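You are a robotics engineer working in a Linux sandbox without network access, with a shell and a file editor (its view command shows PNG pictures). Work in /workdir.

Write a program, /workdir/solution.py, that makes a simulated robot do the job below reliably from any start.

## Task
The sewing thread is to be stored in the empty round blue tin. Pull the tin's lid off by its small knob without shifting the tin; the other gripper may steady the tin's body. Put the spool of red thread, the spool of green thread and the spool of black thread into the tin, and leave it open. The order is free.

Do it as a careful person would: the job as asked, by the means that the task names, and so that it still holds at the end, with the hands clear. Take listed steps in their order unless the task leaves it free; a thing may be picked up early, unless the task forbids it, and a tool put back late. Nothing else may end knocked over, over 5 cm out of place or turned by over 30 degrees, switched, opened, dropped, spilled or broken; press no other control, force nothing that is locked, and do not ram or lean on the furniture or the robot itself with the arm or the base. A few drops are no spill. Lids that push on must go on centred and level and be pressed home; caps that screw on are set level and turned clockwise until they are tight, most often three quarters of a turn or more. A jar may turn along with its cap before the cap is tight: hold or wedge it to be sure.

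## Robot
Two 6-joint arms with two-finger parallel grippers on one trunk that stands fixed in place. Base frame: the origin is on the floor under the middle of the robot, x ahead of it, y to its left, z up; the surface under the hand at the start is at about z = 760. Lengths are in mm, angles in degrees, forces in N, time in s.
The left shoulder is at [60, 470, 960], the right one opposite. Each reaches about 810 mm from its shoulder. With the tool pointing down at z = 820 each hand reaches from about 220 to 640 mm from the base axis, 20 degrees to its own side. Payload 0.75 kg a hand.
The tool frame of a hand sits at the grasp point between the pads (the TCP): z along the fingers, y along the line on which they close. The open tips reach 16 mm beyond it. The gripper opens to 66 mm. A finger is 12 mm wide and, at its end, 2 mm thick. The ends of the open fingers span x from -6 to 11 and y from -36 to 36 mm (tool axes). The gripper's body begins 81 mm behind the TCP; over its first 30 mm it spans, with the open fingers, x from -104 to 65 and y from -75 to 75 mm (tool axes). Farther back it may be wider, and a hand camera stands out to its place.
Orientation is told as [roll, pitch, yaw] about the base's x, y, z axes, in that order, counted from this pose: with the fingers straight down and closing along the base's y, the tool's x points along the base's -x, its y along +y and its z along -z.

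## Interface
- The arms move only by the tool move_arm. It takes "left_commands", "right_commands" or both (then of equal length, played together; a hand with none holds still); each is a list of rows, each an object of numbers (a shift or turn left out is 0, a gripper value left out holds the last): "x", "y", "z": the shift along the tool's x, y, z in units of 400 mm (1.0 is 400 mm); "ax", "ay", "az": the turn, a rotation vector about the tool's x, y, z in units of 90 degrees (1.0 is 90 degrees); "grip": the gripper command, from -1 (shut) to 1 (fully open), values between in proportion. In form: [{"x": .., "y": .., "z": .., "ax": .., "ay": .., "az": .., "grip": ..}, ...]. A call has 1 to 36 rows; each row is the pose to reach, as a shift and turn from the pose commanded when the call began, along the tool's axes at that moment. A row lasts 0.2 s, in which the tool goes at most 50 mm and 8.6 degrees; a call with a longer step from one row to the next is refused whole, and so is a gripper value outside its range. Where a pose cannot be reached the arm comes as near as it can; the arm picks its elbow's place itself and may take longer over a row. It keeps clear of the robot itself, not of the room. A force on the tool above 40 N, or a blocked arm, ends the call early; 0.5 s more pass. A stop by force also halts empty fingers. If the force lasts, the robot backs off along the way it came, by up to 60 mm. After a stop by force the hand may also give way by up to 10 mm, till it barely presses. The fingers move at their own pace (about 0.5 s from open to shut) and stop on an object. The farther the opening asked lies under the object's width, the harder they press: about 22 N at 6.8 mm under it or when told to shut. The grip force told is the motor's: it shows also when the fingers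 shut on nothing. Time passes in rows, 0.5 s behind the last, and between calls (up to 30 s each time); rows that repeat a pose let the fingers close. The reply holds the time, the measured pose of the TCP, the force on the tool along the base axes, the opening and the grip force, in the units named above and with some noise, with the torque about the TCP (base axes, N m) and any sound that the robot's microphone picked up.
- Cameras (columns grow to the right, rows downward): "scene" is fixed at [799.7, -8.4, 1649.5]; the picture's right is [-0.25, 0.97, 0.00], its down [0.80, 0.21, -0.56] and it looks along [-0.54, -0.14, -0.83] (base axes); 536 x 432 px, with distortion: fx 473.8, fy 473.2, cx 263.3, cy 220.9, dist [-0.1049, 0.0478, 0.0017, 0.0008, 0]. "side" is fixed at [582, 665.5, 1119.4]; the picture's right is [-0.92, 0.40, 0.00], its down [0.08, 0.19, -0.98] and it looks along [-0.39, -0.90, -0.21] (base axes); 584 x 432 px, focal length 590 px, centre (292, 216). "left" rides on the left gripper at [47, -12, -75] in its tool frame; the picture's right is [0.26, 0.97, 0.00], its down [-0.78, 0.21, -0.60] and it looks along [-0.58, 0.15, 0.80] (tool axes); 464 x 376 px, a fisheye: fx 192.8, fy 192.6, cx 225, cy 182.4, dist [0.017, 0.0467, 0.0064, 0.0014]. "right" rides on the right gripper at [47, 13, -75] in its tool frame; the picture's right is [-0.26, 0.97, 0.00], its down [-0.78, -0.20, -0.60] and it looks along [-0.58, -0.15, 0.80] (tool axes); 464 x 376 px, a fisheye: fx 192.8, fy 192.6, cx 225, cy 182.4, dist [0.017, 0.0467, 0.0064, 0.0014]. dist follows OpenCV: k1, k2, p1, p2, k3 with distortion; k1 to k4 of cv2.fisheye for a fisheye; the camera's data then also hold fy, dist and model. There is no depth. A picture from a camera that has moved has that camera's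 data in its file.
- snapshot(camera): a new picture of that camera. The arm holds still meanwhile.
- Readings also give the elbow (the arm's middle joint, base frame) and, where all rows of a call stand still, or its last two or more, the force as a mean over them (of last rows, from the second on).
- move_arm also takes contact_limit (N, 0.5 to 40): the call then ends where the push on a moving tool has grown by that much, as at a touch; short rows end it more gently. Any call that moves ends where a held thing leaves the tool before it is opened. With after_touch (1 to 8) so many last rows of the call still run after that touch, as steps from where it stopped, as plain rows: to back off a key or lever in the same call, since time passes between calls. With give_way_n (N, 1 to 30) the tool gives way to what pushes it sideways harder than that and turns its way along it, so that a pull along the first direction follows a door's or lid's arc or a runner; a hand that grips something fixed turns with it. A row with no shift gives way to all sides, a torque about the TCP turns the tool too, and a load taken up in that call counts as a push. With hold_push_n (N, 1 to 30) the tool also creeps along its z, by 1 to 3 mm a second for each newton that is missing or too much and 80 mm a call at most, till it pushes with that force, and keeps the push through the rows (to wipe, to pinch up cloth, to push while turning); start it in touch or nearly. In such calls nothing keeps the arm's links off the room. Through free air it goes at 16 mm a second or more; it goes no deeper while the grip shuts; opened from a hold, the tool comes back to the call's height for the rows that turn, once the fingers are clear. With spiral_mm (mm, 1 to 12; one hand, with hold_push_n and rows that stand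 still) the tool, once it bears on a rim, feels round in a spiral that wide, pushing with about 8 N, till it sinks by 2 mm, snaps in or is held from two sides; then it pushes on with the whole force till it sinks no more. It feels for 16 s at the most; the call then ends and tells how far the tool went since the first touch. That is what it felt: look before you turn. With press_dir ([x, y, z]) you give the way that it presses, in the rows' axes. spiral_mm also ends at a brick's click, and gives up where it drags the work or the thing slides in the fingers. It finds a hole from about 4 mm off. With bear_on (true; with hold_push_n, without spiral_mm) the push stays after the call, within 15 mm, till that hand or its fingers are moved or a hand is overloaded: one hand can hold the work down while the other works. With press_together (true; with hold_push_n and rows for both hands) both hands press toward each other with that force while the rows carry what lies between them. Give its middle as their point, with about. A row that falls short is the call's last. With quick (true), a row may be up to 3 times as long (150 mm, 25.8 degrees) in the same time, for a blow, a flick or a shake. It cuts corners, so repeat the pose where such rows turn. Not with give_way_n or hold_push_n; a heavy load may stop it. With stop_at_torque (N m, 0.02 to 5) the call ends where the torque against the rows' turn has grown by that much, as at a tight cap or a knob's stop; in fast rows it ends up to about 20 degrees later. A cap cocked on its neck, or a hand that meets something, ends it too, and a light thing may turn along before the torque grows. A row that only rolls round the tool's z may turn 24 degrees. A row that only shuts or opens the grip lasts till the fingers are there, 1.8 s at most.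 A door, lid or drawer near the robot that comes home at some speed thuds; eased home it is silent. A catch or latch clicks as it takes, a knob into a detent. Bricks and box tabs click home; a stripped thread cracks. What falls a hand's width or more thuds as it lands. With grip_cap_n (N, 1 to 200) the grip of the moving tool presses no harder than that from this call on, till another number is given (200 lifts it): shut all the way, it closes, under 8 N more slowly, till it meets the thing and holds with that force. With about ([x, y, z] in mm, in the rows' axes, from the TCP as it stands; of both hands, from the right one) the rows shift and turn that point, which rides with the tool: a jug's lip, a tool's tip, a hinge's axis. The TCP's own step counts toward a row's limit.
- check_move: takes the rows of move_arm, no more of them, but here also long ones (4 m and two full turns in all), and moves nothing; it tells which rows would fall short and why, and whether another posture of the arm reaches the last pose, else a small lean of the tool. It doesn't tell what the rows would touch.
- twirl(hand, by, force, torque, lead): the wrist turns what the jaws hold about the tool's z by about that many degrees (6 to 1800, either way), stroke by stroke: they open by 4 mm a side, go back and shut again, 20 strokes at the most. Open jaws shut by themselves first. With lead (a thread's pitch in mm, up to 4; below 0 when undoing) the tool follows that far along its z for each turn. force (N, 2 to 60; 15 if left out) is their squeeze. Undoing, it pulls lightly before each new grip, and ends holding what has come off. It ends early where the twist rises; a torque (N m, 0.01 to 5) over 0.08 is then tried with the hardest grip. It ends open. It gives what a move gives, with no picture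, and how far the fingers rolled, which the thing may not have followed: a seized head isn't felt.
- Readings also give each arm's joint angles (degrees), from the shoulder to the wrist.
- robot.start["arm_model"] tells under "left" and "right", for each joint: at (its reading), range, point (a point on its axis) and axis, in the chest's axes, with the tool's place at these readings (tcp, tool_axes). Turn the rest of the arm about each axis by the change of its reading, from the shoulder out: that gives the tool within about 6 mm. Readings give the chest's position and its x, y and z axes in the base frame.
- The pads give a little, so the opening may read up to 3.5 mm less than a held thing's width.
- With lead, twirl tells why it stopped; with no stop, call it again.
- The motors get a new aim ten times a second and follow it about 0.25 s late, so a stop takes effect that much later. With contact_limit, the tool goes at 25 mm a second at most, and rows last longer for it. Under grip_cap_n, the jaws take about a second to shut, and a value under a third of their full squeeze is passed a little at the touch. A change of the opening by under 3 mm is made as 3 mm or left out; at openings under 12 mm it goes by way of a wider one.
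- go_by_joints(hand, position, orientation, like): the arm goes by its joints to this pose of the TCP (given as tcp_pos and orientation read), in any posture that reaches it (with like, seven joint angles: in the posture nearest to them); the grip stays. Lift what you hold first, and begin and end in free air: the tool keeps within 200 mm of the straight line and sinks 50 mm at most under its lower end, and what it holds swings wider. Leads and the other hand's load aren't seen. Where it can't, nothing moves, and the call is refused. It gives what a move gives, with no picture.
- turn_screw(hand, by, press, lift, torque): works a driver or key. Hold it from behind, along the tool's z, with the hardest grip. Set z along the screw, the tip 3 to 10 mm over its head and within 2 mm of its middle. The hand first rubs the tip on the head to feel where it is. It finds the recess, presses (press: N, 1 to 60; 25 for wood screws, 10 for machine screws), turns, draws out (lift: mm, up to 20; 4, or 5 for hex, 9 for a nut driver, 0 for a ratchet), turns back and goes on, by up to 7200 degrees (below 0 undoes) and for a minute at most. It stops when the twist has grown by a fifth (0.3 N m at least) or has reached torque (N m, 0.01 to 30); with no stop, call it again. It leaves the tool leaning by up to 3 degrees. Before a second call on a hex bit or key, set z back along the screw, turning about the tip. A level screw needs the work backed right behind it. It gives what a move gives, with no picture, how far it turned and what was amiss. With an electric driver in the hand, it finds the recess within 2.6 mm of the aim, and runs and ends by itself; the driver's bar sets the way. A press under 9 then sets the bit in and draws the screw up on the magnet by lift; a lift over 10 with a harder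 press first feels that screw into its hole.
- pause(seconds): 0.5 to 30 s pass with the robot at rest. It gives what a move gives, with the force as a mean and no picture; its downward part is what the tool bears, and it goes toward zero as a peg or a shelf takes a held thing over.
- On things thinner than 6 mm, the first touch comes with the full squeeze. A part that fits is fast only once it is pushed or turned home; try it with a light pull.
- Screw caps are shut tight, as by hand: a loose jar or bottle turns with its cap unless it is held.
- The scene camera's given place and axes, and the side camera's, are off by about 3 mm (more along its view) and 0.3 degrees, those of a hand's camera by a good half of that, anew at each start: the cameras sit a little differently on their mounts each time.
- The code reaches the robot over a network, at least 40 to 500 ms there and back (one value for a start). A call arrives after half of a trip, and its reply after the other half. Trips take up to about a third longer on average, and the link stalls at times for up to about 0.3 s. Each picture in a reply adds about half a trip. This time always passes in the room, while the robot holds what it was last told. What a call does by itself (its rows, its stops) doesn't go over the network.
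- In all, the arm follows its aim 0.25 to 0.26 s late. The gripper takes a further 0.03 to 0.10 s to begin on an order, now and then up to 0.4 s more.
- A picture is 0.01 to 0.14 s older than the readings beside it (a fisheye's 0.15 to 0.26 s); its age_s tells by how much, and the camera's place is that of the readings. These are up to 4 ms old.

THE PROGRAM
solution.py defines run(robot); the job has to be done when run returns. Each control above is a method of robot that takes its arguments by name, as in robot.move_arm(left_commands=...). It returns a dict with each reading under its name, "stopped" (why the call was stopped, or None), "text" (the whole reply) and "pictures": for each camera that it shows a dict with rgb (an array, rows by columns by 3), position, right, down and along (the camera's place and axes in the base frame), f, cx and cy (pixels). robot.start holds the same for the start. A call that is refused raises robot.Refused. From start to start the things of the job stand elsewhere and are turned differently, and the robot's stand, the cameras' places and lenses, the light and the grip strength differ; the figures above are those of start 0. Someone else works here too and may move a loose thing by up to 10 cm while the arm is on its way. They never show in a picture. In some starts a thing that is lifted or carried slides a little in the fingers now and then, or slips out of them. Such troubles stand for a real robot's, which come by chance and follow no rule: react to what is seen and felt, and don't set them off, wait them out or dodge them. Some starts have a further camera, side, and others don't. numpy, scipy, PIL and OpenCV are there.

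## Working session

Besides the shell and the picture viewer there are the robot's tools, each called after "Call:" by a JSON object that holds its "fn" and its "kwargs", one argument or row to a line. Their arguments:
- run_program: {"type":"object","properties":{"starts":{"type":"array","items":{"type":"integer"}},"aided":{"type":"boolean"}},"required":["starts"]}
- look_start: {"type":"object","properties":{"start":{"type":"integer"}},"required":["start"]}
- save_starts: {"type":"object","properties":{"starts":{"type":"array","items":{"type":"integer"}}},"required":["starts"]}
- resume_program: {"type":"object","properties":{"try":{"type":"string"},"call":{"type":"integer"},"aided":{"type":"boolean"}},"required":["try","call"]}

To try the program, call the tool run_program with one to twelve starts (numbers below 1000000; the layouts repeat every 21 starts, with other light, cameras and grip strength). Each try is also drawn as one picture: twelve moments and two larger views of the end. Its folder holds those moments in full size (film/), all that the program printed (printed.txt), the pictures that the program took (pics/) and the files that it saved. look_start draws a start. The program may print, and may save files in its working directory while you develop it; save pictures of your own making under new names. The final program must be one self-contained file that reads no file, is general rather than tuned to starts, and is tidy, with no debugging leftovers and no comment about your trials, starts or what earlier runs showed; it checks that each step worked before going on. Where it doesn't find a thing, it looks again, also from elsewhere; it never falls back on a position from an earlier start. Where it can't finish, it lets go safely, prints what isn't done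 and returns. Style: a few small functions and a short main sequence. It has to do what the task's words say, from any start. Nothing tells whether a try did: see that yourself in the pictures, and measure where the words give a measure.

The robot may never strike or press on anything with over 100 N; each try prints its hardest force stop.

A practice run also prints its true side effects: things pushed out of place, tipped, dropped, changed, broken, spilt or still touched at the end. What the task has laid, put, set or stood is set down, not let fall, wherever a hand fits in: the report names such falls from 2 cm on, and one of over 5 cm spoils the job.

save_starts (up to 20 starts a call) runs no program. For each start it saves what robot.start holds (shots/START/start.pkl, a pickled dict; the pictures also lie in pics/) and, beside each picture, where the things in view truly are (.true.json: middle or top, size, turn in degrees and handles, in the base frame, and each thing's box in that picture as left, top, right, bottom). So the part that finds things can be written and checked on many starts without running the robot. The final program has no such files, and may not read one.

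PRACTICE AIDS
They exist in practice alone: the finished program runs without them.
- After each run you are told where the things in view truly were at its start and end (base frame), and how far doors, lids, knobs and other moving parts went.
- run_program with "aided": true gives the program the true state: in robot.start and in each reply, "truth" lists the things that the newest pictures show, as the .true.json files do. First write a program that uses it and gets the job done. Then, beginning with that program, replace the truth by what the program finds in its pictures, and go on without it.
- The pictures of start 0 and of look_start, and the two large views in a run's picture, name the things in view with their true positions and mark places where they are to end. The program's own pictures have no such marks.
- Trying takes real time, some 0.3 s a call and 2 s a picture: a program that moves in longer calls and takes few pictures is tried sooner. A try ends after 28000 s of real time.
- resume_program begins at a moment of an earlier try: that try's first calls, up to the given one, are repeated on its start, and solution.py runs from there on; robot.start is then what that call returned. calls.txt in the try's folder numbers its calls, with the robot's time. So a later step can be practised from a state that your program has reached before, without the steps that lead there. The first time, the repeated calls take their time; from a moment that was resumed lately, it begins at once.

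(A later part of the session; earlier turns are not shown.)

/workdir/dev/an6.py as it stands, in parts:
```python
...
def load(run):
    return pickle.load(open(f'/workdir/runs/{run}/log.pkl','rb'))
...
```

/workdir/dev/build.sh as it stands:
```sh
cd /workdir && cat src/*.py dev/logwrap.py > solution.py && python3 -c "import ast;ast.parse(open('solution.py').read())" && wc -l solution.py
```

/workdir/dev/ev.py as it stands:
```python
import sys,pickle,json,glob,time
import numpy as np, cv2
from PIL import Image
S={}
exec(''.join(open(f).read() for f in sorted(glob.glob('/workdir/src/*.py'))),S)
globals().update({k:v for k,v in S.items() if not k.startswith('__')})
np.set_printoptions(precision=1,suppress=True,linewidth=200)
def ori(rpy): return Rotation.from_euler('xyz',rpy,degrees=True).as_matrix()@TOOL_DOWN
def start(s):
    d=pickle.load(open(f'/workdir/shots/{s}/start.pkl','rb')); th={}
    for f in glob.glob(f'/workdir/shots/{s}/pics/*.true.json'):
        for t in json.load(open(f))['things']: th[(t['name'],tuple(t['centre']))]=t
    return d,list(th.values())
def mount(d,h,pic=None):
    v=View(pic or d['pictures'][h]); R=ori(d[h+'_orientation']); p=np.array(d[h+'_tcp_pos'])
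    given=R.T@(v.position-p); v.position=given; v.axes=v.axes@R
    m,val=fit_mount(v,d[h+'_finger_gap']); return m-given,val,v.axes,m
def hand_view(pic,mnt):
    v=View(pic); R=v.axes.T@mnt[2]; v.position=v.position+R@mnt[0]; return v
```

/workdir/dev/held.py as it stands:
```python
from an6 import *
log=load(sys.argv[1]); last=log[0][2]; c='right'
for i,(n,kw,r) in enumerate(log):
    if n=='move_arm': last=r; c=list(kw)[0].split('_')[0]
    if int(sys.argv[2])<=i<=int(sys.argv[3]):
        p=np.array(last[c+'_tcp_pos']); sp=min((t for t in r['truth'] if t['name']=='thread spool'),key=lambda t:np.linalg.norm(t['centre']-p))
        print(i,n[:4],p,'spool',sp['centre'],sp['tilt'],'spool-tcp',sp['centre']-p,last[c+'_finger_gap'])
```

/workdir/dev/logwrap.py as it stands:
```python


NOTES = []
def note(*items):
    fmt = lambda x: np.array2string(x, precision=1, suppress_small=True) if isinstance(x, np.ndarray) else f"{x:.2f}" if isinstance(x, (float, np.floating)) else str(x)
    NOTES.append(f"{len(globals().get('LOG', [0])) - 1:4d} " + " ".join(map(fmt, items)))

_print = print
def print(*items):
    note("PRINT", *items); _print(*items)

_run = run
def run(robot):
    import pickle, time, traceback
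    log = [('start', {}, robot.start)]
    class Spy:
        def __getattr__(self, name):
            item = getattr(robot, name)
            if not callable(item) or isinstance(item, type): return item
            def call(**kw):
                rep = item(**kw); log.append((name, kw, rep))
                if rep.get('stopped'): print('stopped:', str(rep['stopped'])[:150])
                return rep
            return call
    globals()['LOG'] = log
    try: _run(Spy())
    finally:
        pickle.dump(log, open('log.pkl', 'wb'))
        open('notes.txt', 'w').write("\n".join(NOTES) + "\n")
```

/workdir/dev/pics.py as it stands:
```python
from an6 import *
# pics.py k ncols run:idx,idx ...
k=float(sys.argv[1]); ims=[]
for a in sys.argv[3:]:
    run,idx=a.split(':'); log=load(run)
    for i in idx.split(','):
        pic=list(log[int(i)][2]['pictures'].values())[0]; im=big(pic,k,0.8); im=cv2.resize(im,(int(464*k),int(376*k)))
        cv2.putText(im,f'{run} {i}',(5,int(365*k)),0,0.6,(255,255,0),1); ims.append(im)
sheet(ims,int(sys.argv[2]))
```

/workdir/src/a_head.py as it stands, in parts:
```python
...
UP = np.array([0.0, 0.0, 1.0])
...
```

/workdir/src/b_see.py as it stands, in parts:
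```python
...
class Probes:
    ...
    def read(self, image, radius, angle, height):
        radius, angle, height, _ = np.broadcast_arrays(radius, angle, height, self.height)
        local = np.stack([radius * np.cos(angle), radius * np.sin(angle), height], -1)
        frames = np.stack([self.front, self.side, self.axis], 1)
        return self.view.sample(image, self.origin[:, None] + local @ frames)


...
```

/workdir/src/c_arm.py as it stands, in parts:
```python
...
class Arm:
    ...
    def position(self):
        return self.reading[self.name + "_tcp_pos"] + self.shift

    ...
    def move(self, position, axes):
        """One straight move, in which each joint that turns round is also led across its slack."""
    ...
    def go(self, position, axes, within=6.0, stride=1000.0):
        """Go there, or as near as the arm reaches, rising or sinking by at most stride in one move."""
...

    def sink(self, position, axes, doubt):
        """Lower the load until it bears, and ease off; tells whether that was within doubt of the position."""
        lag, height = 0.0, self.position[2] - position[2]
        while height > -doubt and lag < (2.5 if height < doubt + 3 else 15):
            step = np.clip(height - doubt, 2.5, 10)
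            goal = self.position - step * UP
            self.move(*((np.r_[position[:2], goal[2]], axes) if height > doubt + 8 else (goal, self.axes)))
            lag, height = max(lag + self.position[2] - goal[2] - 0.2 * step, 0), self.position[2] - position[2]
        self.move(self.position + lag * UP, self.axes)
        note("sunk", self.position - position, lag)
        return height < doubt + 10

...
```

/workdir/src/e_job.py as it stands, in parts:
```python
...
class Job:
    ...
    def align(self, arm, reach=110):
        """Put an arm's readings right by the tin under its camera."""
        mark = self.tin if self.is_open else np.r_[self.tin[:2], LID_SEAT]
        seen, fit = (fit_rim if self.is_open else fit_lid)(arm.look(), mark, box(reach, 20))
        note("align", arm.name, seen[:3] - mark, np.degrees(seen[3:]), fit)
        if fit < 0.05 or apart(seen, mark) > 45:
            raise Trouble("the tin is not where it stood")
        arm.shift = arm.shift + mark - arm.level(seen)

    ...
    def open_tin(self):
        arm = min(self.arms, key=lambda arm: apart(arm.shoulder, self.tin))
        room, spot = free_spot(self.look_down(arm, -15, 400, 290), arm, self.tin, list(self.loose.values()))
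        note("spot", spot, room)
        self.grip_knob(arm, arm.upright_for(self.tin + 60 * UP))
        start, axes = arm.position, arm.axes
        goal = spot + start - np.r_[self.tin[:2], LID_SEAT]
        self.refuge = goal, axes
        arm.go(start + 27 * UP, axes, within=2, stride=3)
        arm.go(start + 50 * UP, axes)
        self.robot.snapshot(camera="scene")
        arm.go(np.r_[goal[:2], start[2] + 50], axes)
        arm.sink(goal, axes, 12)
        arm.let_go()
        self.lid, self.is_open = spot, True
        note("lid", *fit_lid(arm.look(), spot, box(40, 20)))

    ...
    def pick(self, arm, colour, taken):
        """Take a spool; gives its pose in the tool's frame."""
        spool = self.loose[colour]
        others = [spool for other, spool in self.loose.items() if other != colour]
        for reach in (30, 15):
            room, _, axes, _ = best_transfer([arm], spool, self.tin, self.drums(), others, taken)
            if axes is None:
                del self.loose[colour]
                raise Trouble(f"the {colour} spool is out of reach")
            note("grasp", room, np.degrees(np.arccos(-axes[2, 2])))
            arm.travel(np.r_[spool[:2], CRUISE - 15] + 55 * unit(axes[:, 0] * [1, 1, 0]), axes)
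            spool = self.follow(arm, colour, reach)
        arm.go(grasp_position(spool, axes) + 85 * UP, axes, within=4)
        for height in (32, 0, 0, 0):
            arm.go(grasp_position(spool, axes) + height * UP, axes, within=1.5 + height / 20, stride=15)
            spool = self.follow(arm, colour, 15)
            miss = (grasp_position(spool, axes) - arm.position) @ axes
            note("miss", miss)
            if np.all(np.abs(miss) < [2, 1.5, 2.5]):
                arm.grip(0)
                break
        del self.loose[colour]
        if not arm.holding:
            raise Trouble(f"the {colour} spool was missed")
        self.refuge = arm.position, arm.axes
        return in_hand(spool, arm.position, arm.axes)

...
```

View /workdir/runs/009_start2/film.png

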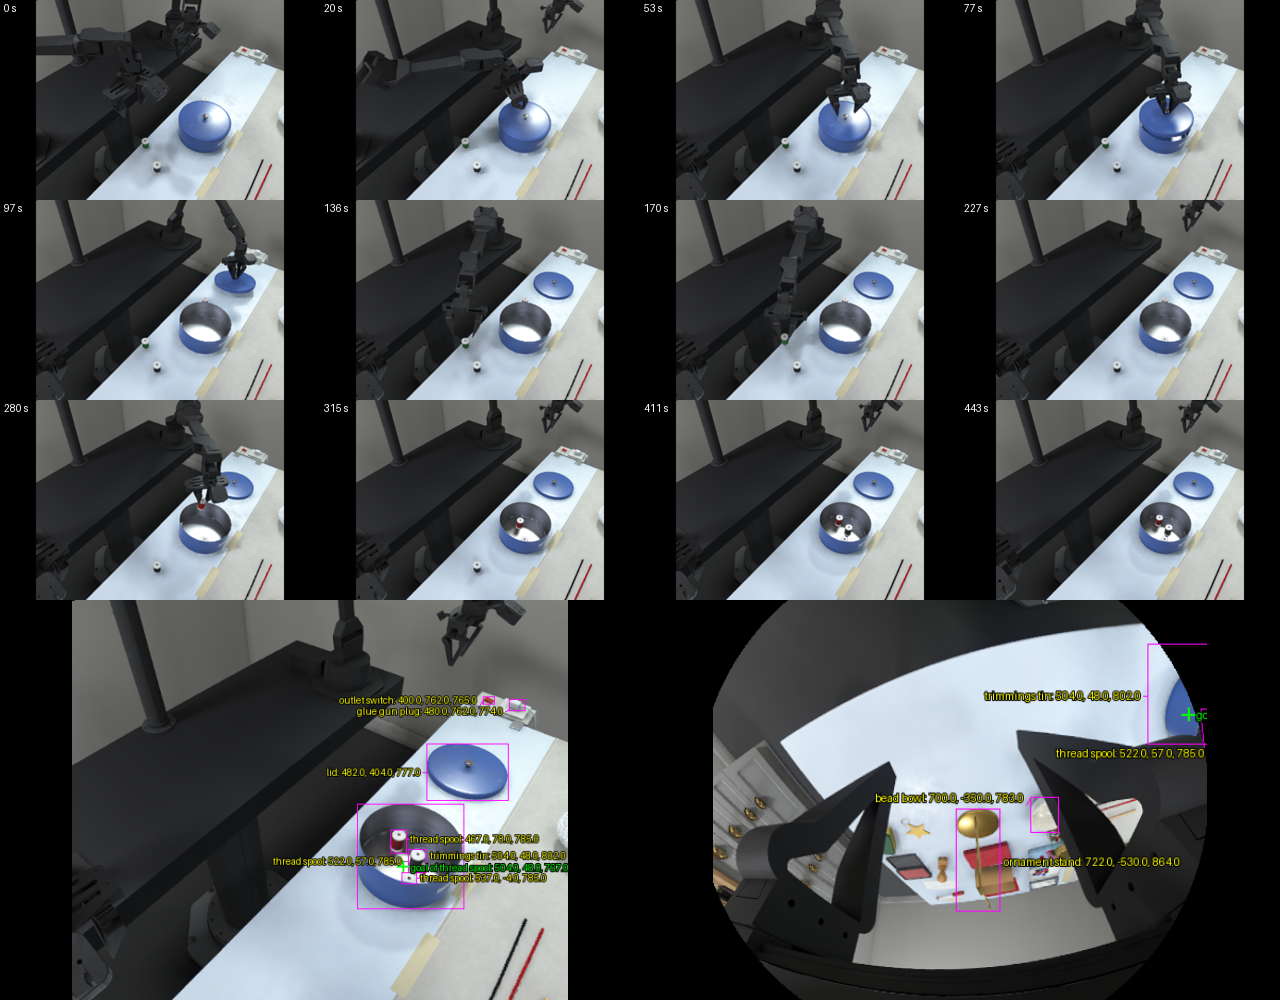

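```bash
cd /workdir/dev; cat > pull.py <<'E'
from an6 import *
# pull.py runs: the calls from the knob grip on
for run in sys.argv[1:]:
    log=load(run); print(run)
    g=next(i for i,(n,kw,r) in enumerate(log) if n=='move_arm' and list(kw.values())[0][0].get('grip')==-1)
    c=list(log[g][1])[0].split('_')[0]; p0=np.array(log[g][2][c+'_tcp_pos']); j0=np.array(log[g][2][c+'_joint angles'])
    t0=[t for t in log[0][2]['truth'] if t['name']=='trimmings tin'][0]['centre']
    for i in range(g,g+14):
        n,kw,r=log[i]
        if n!='move_arm': break
        w=kw[c+'_commands'][-1]
        tin=[t for t in r['truth'] if t['name']=='trimmings tin']; lid=[t for t in r['truth'] if t['name']=='lid' and t['size'][0]>150]
        print(' ',i,len(kw[c+'_commands']),np.array([w.get(k,0)*400 for k in 'xyz']),'tcp',np.array(r[c+'_tcp_pos'])-p0,'j',(np.array(r[c+'_joint angles'])-j0)[[0,1,3,5]],r[c+'_finger_gap'],'tin',*[(np.array(t['centre'])-t0).astype(int) for t in tin],'lid',*[f"{(np.array(t['centre'])-t0-[0,0,46]).astype(int)} {t['tilt']:.0f}" for t in lid])
        if r[c+'_tcp_pos'][2]-p0[2]>22: break
E
python3 pull.py 009_start0 009_start2 009_start3 009_start8 008_start0 008_start2
```

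```text
009_start0
  29 2 [0 0 0] tcp [0. 0. 0.] j [0. 0. 0. 0.] 20.1 tin [0 0 0] lid [0 0 0] 0
  30 3 [ 0.2 -0.  -3. ] tcp [-0.2  0.   1.5] j [ 0.  -0.1  0.   0.2] 20.1 tin [0 0 0] lid [-1  0  1] 0
  31 3 [ 0.  -0.2 -3. ] tcp [-0.8 -0.3  2.7] j [ 0.  -0.1 -0.2  0.6] 20.1 tin [-1  0  0] lid [-1  0  3] 0
  32 3 [-0.6 -1.8 -3. ] tcp [-0.4  0.   6.2] j [ 0.  -0.1 -0.9  1.3] 20.1 tin [-1  0  0] lid [-1  0  6] 0
  33 3 [ 1.9 -0.3 -0.4] tcp [-0.9 -0.5  5.9] j [ 0.  -0.2 -0.7  1.3] 20.1 tin [-1  0  0] lid [-2  0  6] 0
  34 3 [-3.4 -0.4 -5.7] tcp [-0.7  0.1  7.7] j [ 0.  -0.3 -0.8  1.3] 20.1 tin [-1  0  0] lid [-1  1  8] 0
  35 3 [ 0.3 -1.1 -3. ] tcp [ 0.2  0.4 10.7] j [ 0.  -0.5 -1.   1.4] 20.1 tin [-1  0  0] lid [ 0  1 11] 0
  36 3 [ 0.5  1.2 -3. ] tcp [ 0.2  0.4 15.1] j [-0.1 -0.7 -1.5  2.1] 20.1 tin [-1  0  0] lid [ 0  1 15] 0
  37 3 [ 0.6 -0.2 -3. ] tcp [ 0.3  0.3 19. ] j [-0.1 -0.8 -2.1  2.9] 20.1 tin [-1  0  0] lid [ 0  0 19] 0
  38 3 [ 0.6 -0.1 -3. ] tcp [ 0.4 -0.5 21.4] j [-0.1 -1.1 -2.1  3.1] 20.1 tin [-1  0  0] lid [ 0  0 21] 0
  39 3 [ 0.1  1.1 -3. ] tcp [-0.3 -0.3 22.9] j [ 0.  -1.2 -2.2  3.3] 20.1 tin [-1  0  0] lid [-1  0 23] 0
009_start2
  30 2 [0 0 0] tcp [0. 0. 0.] j [0. 0. 0. 0.] 20.2 tin [1 1 0] lid [1 1 0] 0
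  31 3 [-12.8   1.5 -28.7] tcp [ 0.3 -0.5  2.2] j [ 0.   0.  -0.4  0.5] 20.2 tin [1 1 0] lid [1 0 2] 0
  32 3 [ 2.6  1.9 -0.6] tcp [-0.8  1.5  2.4] j [-0.1 -0.4  0.3  0.4] 20.2 tin [0 1 0] lid [-1  2  2] 0
  33 3 [ 5.2 -2.8 18.1] tcp [ 1.5 -0.2  9.2] j [-0.1 -0.3 -1.1  1.2] 20.2 tin [1 0 0] lid [2 0 9] 0
  34 3 [ -9.2   0.5 -26.7] tcp [ 1.1 -1.4 11. ] j [ 0.  -0.1 -1.8  1.9] 20.2 tin [2 0 0] lid [ 1 -1 11] 0
  35 3 [ 3.7  2.  -0.9] tcp [-2.3  1.7 11.3] j [ 0.  -0.7 -0.8  2.3] 20.2 tin [-1  2  0] lid [-2  2 11] 1
  36 3 [ 3.1 -0.9 18.7] tcp [ 0.3 -0.7 14.5] j [ 0.  -0.8 -1.2  1.7] 19.4 tin [ 3 -1  0] lid [ 1 -1 15] 6
  37 3 [ -9.1   2.1 -26.5] tcp [ 1.2 -0.3 18.4] j [-0.1 -0.8 -2.   2.5] 19.4 tin [ 4 -2  0] lid [ 2 -1 19] 6
  38 3 [ 0.2 -1.5 -3.3] tcp [ 0.1  0.8 18.7] j [-0.1 -0.8 -2.   3. ] 19.4 tin [ 4 -2  0] lid [ 1  0 19] 5
  39 3 [-1.3 -0.5 -2.8] tcp [-0.4 -0.2 22.3] j [ 0.  -0.9 -2.5  3.5] 19.4 tin [ 4 -2  0] lid [ 0 -1 23] 6
009_start3
  33 2 [0 0 0] tcp [0. 0. 0.] j [0. 0. 0. 0.] 20.0 tin [0 0 0] lid [0 0 0] 0
  34 3 [ -5.3   1.5 -26.2] tcp [ 0.5 -0.4  2.7] j [ 0.   0.  -0.5  0.6] 20.0 tin [0 0 0] lid [1 0 2] 0
  35 3 [ 0.   2.7 -2.9] tcp [0.6 0.  3.2] j [ 0.  -0.1 -0.4  0.4] 20.0 tin [0 0 0] lid [1 0 3] 0
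  36 3 [ 0.4  0.6 -3. ] tcp [ 0.3 -0.1  4.3] j [ 0.  -0.2 -0.5  0.7] 20.0 tin [0 0 0] lid [0 0 4] 0
  37 3 [ 0.1  0.5 -3. ] tcp [-1.1  0.1  8.7] j [ 0.  -0.5 -0.9  1.5] 20.0 tin [0 0 0] lid [-1  0  8] 0
  38 3 [-0.7 -1.1 -3.1] tcp [-0.3 -0.6 11.6] j [ 0.  -0.5 -1.3  2.1] 20.0 tin [0 0 0] lid [ 0 -1 11] 0
  39 3 [-0.6  0.4 -3. ] tcp [ 0.6  0.5 15.7] j [ 0.  -0.9 -1.5  2.1] 20.0 tin [0 0 0] lid [ 1  0 15] 0
  40 3 [ 0.7  0.2 -3. ] tcp [ 0.6  0.6 18.6] j [ 0.  -1.2 -1.5  2.1] 20.0 tin [0 0 0] lid [ 1  1 18] 1
  41 3 [ 4.2 -1.  17.5] tcp [-1.1 -1.3 21.1] j [ 0.  -1.2 -1.9  3.4] 20.0 tin [0 0 0] lid [-1 -1 21] 0
  42 3 [ -3.9   0.6 -23.7] tcp [ 0.5  0.3 26.6] j [ 0.  -1.2 -3.   4.1] 20.0 tin [0 0 0] lid [ 1  0 26] 0
009_start8
  29 2 [0 0 0] tcp [0. 0. 0.] j [0. 0. 0. 0.] 20.3 tin [1 1 0] lid [1 1 0] 0
  30 3 [-25.7   1.2 -26.1] tcp [-0.7  0.7 -0.1] j [0.  0.  0.  0.5] 20.3 tin [0 2 0] lid [0 2 0] 0
  31 3 [-2.6  0.4 -1.8] tcp [-0.3  0.6  2.7] j [ 0.  -0.2 -0.1  0.6] 20.3 tin [0 2 0] lid [1 2 3] 0
  32 3 [-2.3 -0.5 -2. ] tcp [-0.1  0.6  4.1] j [ 0.  -0.3 -0.3  0.8] 20.3 tin [0 2 0] lid [1 1 4] 0
  33 3 [-2.2 -2.1 -2.2] tcp [ 0.  -0.4  7.5] j [ 0.  -0.4 -0.6  1. ] 20.3 tin [1 1 0] lid [1 0 7] 0
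  34 3 [-1.6  0.7 -2.6] tcp [0.3 0.7 9.1] j [ 0.  -0.5 -0.7  1.5] 20.3 tin [1 1 0] lid [1 2 9] 0
  35 3 [-2.  -0.9 -2.3] tcp [ 0.5 -0.8 13.2] j [ 0.1 -0.6 -1.3  2. ] 20.3 tin [1 1 0] lid [ 1  0 13] 0
  36 3 [ 2.7  0.2 -1.3] tcp [-0.1 -1.4 17.4] j [ 0.1 -1.1 -1.2  2. ] 20.3 tin [1 0 0] lid [ 1 -1 17] 1
  37 3 [-4.8  3.4 -4.6] tcp [-0.7  1.6 17.3] j [ 0.  -1.2 -1.3  3.1] 20.3 tin [1 0 0] lid [ 0  2 17] 0
  38 3 [-3.6 -0.9 -1.5] tcp [-0.2 -0.1 21.7] j [ 0.  -1.4 -1.5  2.9] 20.3 tin [1 0 0] lid [ 1  0 22] 0
  39 3 [-1.3  0.3 -2.3] tcp [ 0.  -0.1 25.4] j [ 0.  -1.5 -1.9  3.4] 20.3 tin [1 0 0] lid [ 1  0 25] 0
008_start0
  45 2 [0 0 0] tcp [0. 0. 0.] j [0. 0. 0. 0.] 18.8 tin [0 0 0] lid [ 0  0 -1] 0
  46 3 [ -2.5   0.  -19.2] tcp [0.7 0.  3.7] j [ 0.   0.1 -0.8  0.8] 18.8 tin [0 0 0] lid [1 0 3] 0
  47 3 [ 2.4  0.5 -0.9] tcp [-0.4 -0.7  2.8] j [ 0.   0.  -0.5  0.8] 18.8 tin [0 0 0] lid [0 0 2] 0
  48 3 [-2.3  1.1 -5.1] tcp [-0.2 -0.7  3.1] j [ 0.   0.  -0.5  0.8] 18.8 tin [0 0 0] lid [0 0 2] 0
  49 3 [-0.5  0.4 -3. ] tcp [0.3 0.1 4.8] j [ 0.1 -0.2 -0.5  0.6] 18.8 tin [0 0 0] lid [0 0 4] 0
  50 3 [ 0.5 -0.8 -3. ] tcp [-0.2 -0.1  5.4] j [ 0.1 -0.2 -0.6  0.9] 18.8 tin [0 0 0] lid [0 0 5] 0
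  51 3 [-0.1 -0.1 -3. ] tcp [-0.8  0.1  7.6] j [ 0.1 -0.4 -0.7  1.2] 18.8 tin [0 0 0] lid [-1  0  7] 0
  52 3 [-0.3 -0.6 -3. ] tcp [ 0.1  0.  10.2] j [ 0.  -0.4 -1.2  1.7] 18.8 tin [0 0 0] lid [ 0  0 10] 0
  53 3 [ 0.2  1.  -3. ] tcp [ 0.8  0.1 16. ] j [ 0.  -0.7 -1.8  2.3] 18.8 tin [0 0 0] lid [ 1  0 16] 0
  54 3 [ 0.8  0.5 -3. ] tcp [ 0.  -0.1 17.5] j [ 0.  -0.8 -1.9  2.7] 18.8 tin [0 0 0] lid [ 0  0 17] 0
  55 3 [ 0.1  0.1 -3. ] tcp [-0.4  0.4 20.6] j [ 0.2 -1.1 -1.9  2.9] 18.8 tin [0 0 0] lid [ 0  1 20] 0
  56 3 [ 0.1 -1.5 -3. ] tcp [-0.6  0.1 23. ] j [ 0.2 -1.1 -2.3  3.5] 18.8 tin [0 0 0] lid [-1  0 23] 0
008_start2
  26 2 [0 0 0] tcp [0. 0. 0.] j [0. 0. 0. 0.] 20.2 tin [1 1 0] lid [1 1 0] 0
  27 3 [ -8.9   0.9 -19.6] tcp [-0.7  0.6  2.4] j [ 0.   0.  -0.4  0.7] 20.2 tin [0 1 0] lid [0 1 2] 0
  28 3 [-1.7  0.2 -2.6] tcp [0.2 0.  2.7] j [-0.1 -0.1 -0.4  0.5] 20.2 tin [0 1 0] lid [1 0 2] 0
  29 3 [-0.7 -1.1 -3. ] tcp [0.3 0.1 3.2] j [ 0.  -0.1 -0.5  0.6] 20.2 tin [0 1 0] lid [1 0 3] 0
  30 3 [-0.7  1.1 -2.8] tcp [-0.6  0.5  3.4] j [ 0.  -0.1 -0.5  0.8] 20.2 tin [0 1 0] lid [0 1 3] 0
  31 3 [-1.6  0.7 -2.7] tcp [-0.5  1.4  4.6] j [-0.1 -0.2 -0.7  1.2] 20.2 tin [0 1 0] lid [0 1 4] 0
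  32 3 [-2.1 -2.1 -2.7] tcp [ 0.2 -1.  12.1] j [ 0.  -0.2 -2.   2.2] 20.2 tin [1 0 0] lid [ 1 -1 12] 0
  33 3 [ 2.3  1.8 -1. ] tcp [-0.6  0.1  7.7] j [ 0.  -0.3 -1.1  1.5] 20.2 tin [1 0 0] lid [0 0 7] 0
  34 3 [-3.5  0.6 -4.6] tcp [-0.7  0.2 11. ] j [ 0.  -0.3 -1.6  2.2] 20.2 tin [0 1 0] lid [ 0  0 11] 0
  35 3 [-1.4  0.5 -2.7] tcp [ 0.7 -1.1 13.9] j [ 0.  -0.5 -1.7  1.9] 20.2 tin [1 0 0] lid [ 1 -1 14] 0
  36 3 [ 0.4  0.5 -3.2] tcp [ 0.   0.5 16.3] j [-0.1 -0.9 -1.5  2.2] 20.2 tin [1 0 0] lid [ 1  0 16] 0
  37 3 [ 5.2 -2.3 11.9] tcp [ 0.4  0.8 19.7] j [-0.1 -1.  -2.1  2.9] 20.2 tin [1 0 0] lid [ 1  1 20] 0
  38 3 [-1.  -1.1 -2.9] tcp [ 0.5 -0.3 25.1] j [ 0.  -0.9 -3.1  3.9] 20.2 tin [1 0 0] lid [ 1  0 25] 0
```

```bash
cd /workdir/dev; grep -v seek ../runs/009_start0/notes.txt; grep -h "sunk\|place\|plan" ../runs/009_start8/notes.txt ../runs/009_start3/notes.txt
```

```text
   3 tin [ 444.8 -102.7  845.     0.     0. ] 0.15
   5 align left [ 2.6 -3.4  0.4] [2.1 2.1] 0.11
   8 align right [ 5.6 -1.3 -5.2] [1.5 2.2] 0.13
  15 spot [ 408.8 -554.7  760. ] 27.00
  17 align right [ 1.2 -4.2  2.7] [0.4 0.5] 0.18
  21 knob [ 0.8  0.7 22.2] 0.17
  26 knob [ 0.2  1.  -0.2] 0.16
  28 knob [0.7 0.4 0.2] 0.14
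  63 sunk [ 1.8 -1.1  1.2] 3.50
  73 lid [ 406.3 -551.9  760.4    0.    -0.1] 0.17
  75 tin [ 445.9 -101.5  845.     0.     0. ] 0.09
  75 plan green right 16.61
  75 grasp 16.61 0.00
  78 spool green [12.7  5.2 -2.3 -0.  -0. ] 0.76
  78 grasp 16.42 0.00
  82 spool green [-0.3 -1.6  2.4 -0.   0. ] 0.67
  88 spool green [  4.1  -6.9 -11.   -0.2   0.2] -0.00
  88 PRINT Trouble: the green spool is not where it was
  91 tin [ 445.9 -101.9  845.     0.     0. ] 0.09
  94 plan black right 16.56
  95 grasp 16.56 nan
  98 spool black [-5.8  5.7 -2.1 -0.  -0. ] 0.71
  98 grasp 16.70 0.00
 101 spool black [-0.   0.5  0.4 -0.  -0. ] 0.72
 107 spool black [ 1.7 -4.   1.   0.   0. ] 0.49
 107 miss [-0.4 -5.2 31.7]
 112 spool black [ 0.9 -0.5  1.3  0.   0. ] 0.57
 112 miss [-0.6  0.7 -1.6]
 118 held [ 0.2 -0.3  0.6 -1.7  0.9] [ 1.2 -0.5] 0.53
 118 place [-27.5 -22.  -59.7] 16.66
 120 align right [-5.3  4.   0.2] [-0.2  0.2] 0.25
 120 held [-0.2  1.5 -1.9  0.8 -0.6] [ 0.5 -0.8] 0.61
 125 align right [ 1.8 -4.7 -0.5] [ 0.2 -0.2] 0.23
 125 held [ 0.7 -0.2  0.4  0.3 -0.1] [ 0.4 -0.5] 0.64
 136 sunk [0.6 0.6 1.6] 3.80
 146 tin [ 446.  -101.7  845.     0.     0. ] 0.10
 147 plan red right 16.33
 147 grasp 16.33 18.00
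 150 spool red [ 2.2 -2.4 -1.8 -0.   0. ] 0.75
 150 grasp 16.26 18.00
 153 spool red [-0.3 -1.6 -0.6 -0.   0. ] 0.72
 159 spool red [-0.7  1.8 -0.7  0.   0. ] 0.61
 159 miss [ 8.4  1.  31.4]
 164 spool red [-0.5  1.8  2.9  0.   0. ] 0.69
 164 miss [-1.9  1.  -2.6]
 166 spool red [-0.6 -1.5 -1.8 -0.   0. ] 0.67
 166 miss [2.5 0.2 1.8]
 169 spool red [ 0.3  0.7 -0.6  0.  -0. ] 0.67
 169 miss [-0.9 -0.8  0.7]
 175 held [ 1.2  1.7 -3.6  0.   0.4] [-3.8 -0.2] 0.88
 175 place [ 38.5  38.5 -59.1] 16.66
 177 align right [ 7.5 -5.4  0.7] [0.3 0.3] 0.16
 177 held [-0.8 -0.4  1.2 -0.  -0.1] [-0.9  3.3] 0.79
 182 align right [-3.5  2.4 -2.4] [0.3 0. ] 0.11
 182 held [ 0.6 -0.   1.2 -0.  -0. ] [-0.8  3.6] 0.77
 191 sunk [0.5 0.4 1.6] 3.40
 201 tin [ 446.1 -101.4  845.     0.     0. ] 0.09
 210 plan green right 15.80
 211 grasp 15.80 0.00
 214 spool green [ 8.1 13.4 -0.9 -0.1 -0. ] 0.67
 214 grasp 16.03 12.00
 218 spool green [ 0.6 -2.1 -0.9 -0.   0. ] 0.67
 224 spool green [-0.7 -1.2  1.9  0.  -0. ] 0.58
 224 miss [ 6.8 -0.5 28.5]
 227 spool green [-1.5 -0.   0.8 -0.   0. ] 0.63
 227 miss [ 1.2  0.1 -0.1]
 233 held [-1.  -0.5  1.2  0.  -0.2] [-0.4 -0.3] 0.48
 233 place [ 49.5 -16.5 -59.9] 16.80
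 235 align right [ 1.4 -0.8  1.6] [-0.5 -0.1] 0.20
 235 held [-1.1 -0.5  0.8 -0.   0. ] [0.3 0.5] 0.59
 240 align right [-2.7 -2.3 -0.1] [0. 0.] 0.14
 240 held [ 0.3 -0.2 -0.2  0.   0. ] [-0.3  0.3] 0.56
 251 sunk [ 1.8  1.1 -0.5] 3.80
 261 tin [ 446.1 -101.4  845.     0.     0. ] 0.12
 271 PRINT The three spools are in the open tin.
  63 sunk [ 1.  -1.8 -1.9] 4.00
  75 plan green right 3.08
  97 place [-11.  -16.5 -59.8] 4.60
 115 sunk [0.6 2.5 0.8] 3.30
 126 plan red left 7.87
 150 place [ 44.   11.  -59.5] 10.29
 167 sunk [ 1.1 -1.   6. ] 3.80
 178 plan black right 0.05
 200 place [ -5.5  38.5 -59.4] 2.54
 218 sunk [0.1 1.7 1.3] 4.20
  66 sunk [ 2.5 -0.5 -2.6] 3.50
  78 plan green right 16.44
 100 place [-27.5 -22.  -59.8] 16.70
 117 sunk [0.  0.1 1.3] 3.80
 128 plan black right 16.41
 151 place [ 22.  -11.  -59.6] 16.09
 169 sunk [ 1.1 -0.7 -0. ] 3.90
 180 plan red right 16.35
 203 place [ 38.5  44.  -59.3] 17.08
 219 sunk [1.3 0.1 1.9] 3.00
```

```bash
cd /workdir/dev; python3 pics.py 1.3 3 009_start0:78,82,88,214,218,224; python3 held.py 009_start0 78 90
```

```text
78 snap [ 253.8 -153.2  910.7] spool [308.0, -123.0, 781.0] 0 spool-tcp [  54.2   30.2 -129.7] 65.8
79 move [ 253.4 -153.1  922.1] spool [308.0, -123.0, 781.0] 0 spool-tcp [  54.6   30.1 -141.1] 65.8
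80 move [ 263.4 -140.9  925.7] spool [308.0, -123.0, 781.0] 0 spool-tcp [  44.6   17.9 -144.7] 65.8
81 move [ 263.9 -139.9  912.3] spool [308.0, -123.0, 781.0] 0 spool-tcp [  44.1   16.9 -131.3] 65.8
82 snap [ 263.9 -139.9  912.3] spool [308.0, -123.0, 781.0] 0 spool-tcp [  44.1   16.9 -131.3] 65.8
83 move [ 314.1 -129.1  886.3] spool [308.0, -123.0, 781.0] 0 spool-tcp [  -6.1    6.1 -105.3] 65.8
84 move [ 317.2 -127.3  872.5] spool [308.0, -123.0, 781.0] 0 spool-tcp [ -9.2   4.3 -91.5] 65.8
85 move [ 317.1 -128.5  857.6] spool [351.0, -192.0, 781.0] 0 spool-tcp [ 33.9 -63.5 -76.6] 65.8
86 move [ 316.8 -128.8  843. ] spool [358.0, -203.0, 781.0] 0 spool-tcp [ 41.2 -74.2 -62. ] 65.8
87 move [ 316.9 -128.5  836.1] spool [358.0, -203.0, 781.0] 0 spool-tcp [ 41.1 -74.5 -55.1] 65.8
88 snap [ 316.9 -128.5  836.1] spool [358.0, -203.0, 781.0] 0 spool-tcp [ 41.1 -74.5 -55.1] 65.8
89 move [ 316.6 -127.9  920.3] spool [358.0, -203.0, 781.0] 0 spool-tcp [  41.4  -75.1 -139.3] 65.8
90 move [ 390.  -469.5 1034.7] spool [503.0, -361.0, 781.0] 0 spool-tcp [ 113.   108.5 -253.7] 65.8
```

View /workdir/dev/t.png

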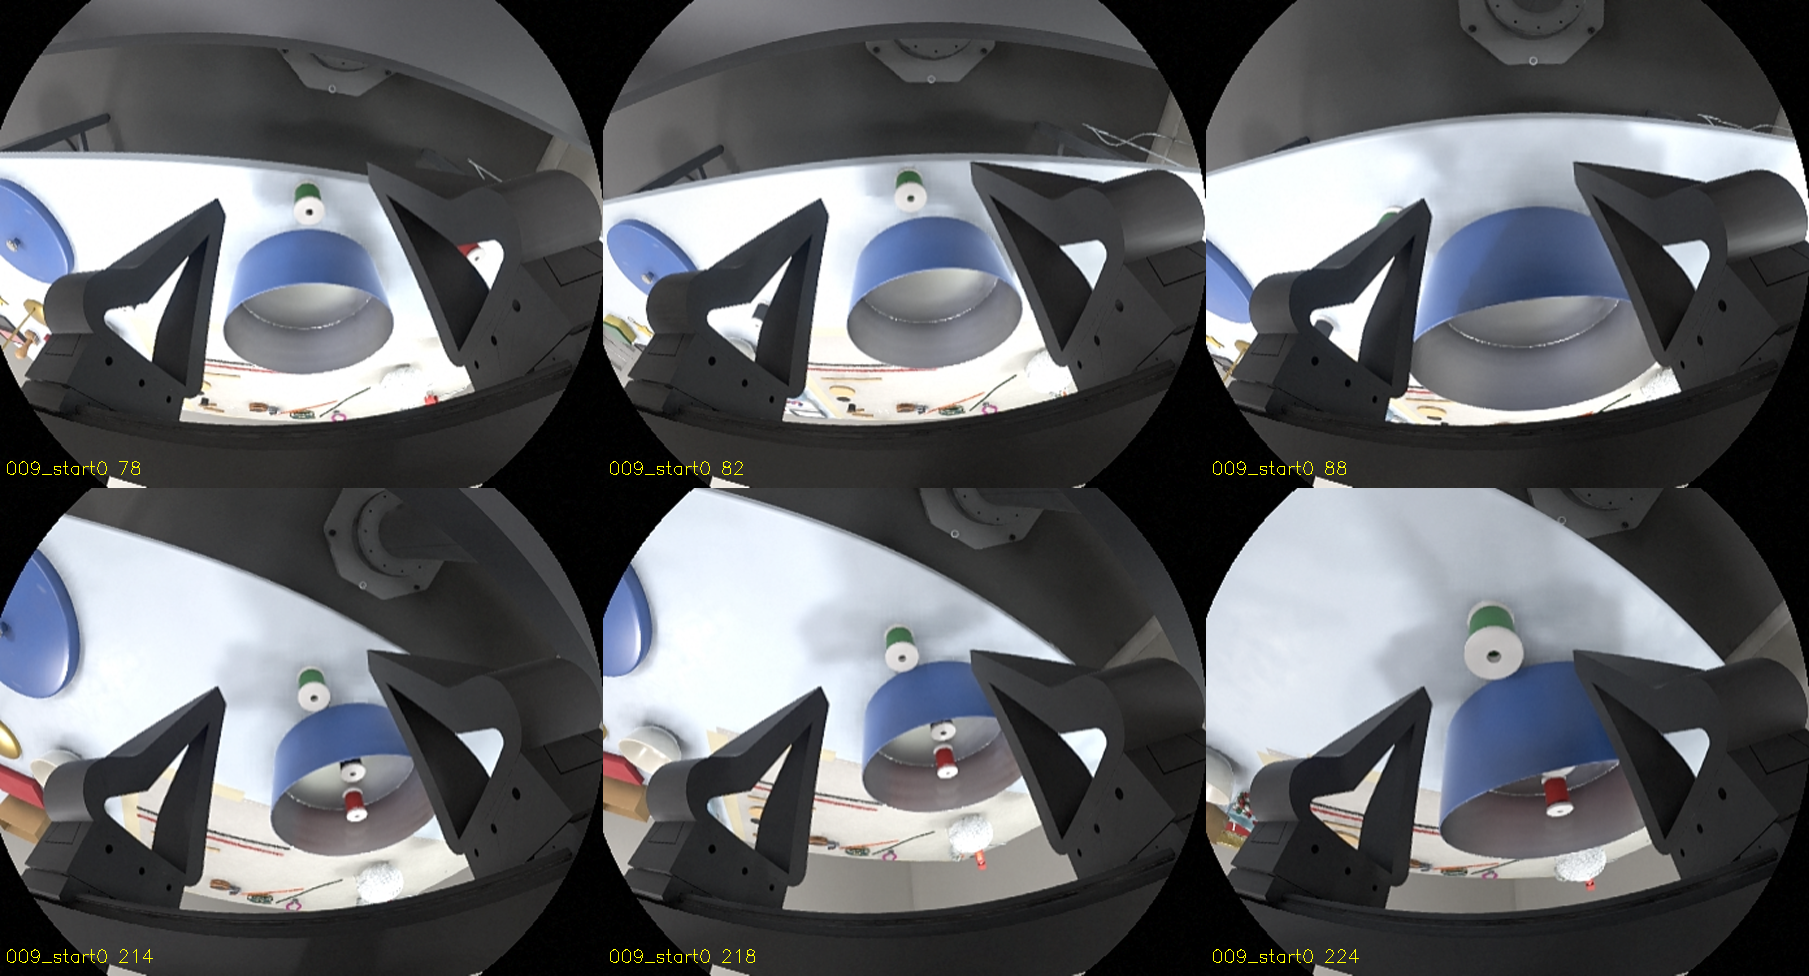

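```bash
cd /workdir; python3 - <<'E'
import re
def sub(f,a,b):
    s=open(f).read(); assert a in s,(f,a); open(f,'w').write(s.replace(a,b))
sub('src/c_arm.py','''    def sink(self, position, axes, doubt):
        """Lower the load until it bears, and ease off; tells whether that was within doubt of the position."""
        lag, height = 0.0, self.position[2] - position[2]
        while height > -doubt and lag < (2.5 if height < doubt + 3 else 15):''','''    def pull(self, height):
        """Lift the load in small steps, steering gently so that it isn't dragged sideways."""
        start, axes = self.position, self.axes
        for _ in range(height):
            if self.position[2] < start[2] + height:
                self.move(np.r_[(start[:2] + self.position[:2]) / 2, self.position[2] + 4], axes)

    def sink(self, position, axes, doubt):
        """Lower the load until it bears, and ease off; tells whether that was within doubt of the position."""
        lag, height = 0.0, self.position[2] - position[2]
        while height > -doubt and lag < (0.6 * doubt if height < doubt + 3 else 15):''')
sub('src/e_job.py','''        arm.go(start + 27 * UP, axes, within=2, stride=3)
''','''        arm.pull(22)
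''')
sub('src/e_job.py','np.degrees(np.arccos(-axes[2, 2])))','np.degrees(np.arccos(min(1, -axes[2, 2]))))')
sub('src/e_job.py','''np.degrees(seen[3:]), fit)
''','''np.degrees(seen[3:]), fit, "shift", arm.shift)
''')
E
sh dev/build.sh
```

```text
898 solution.py
```

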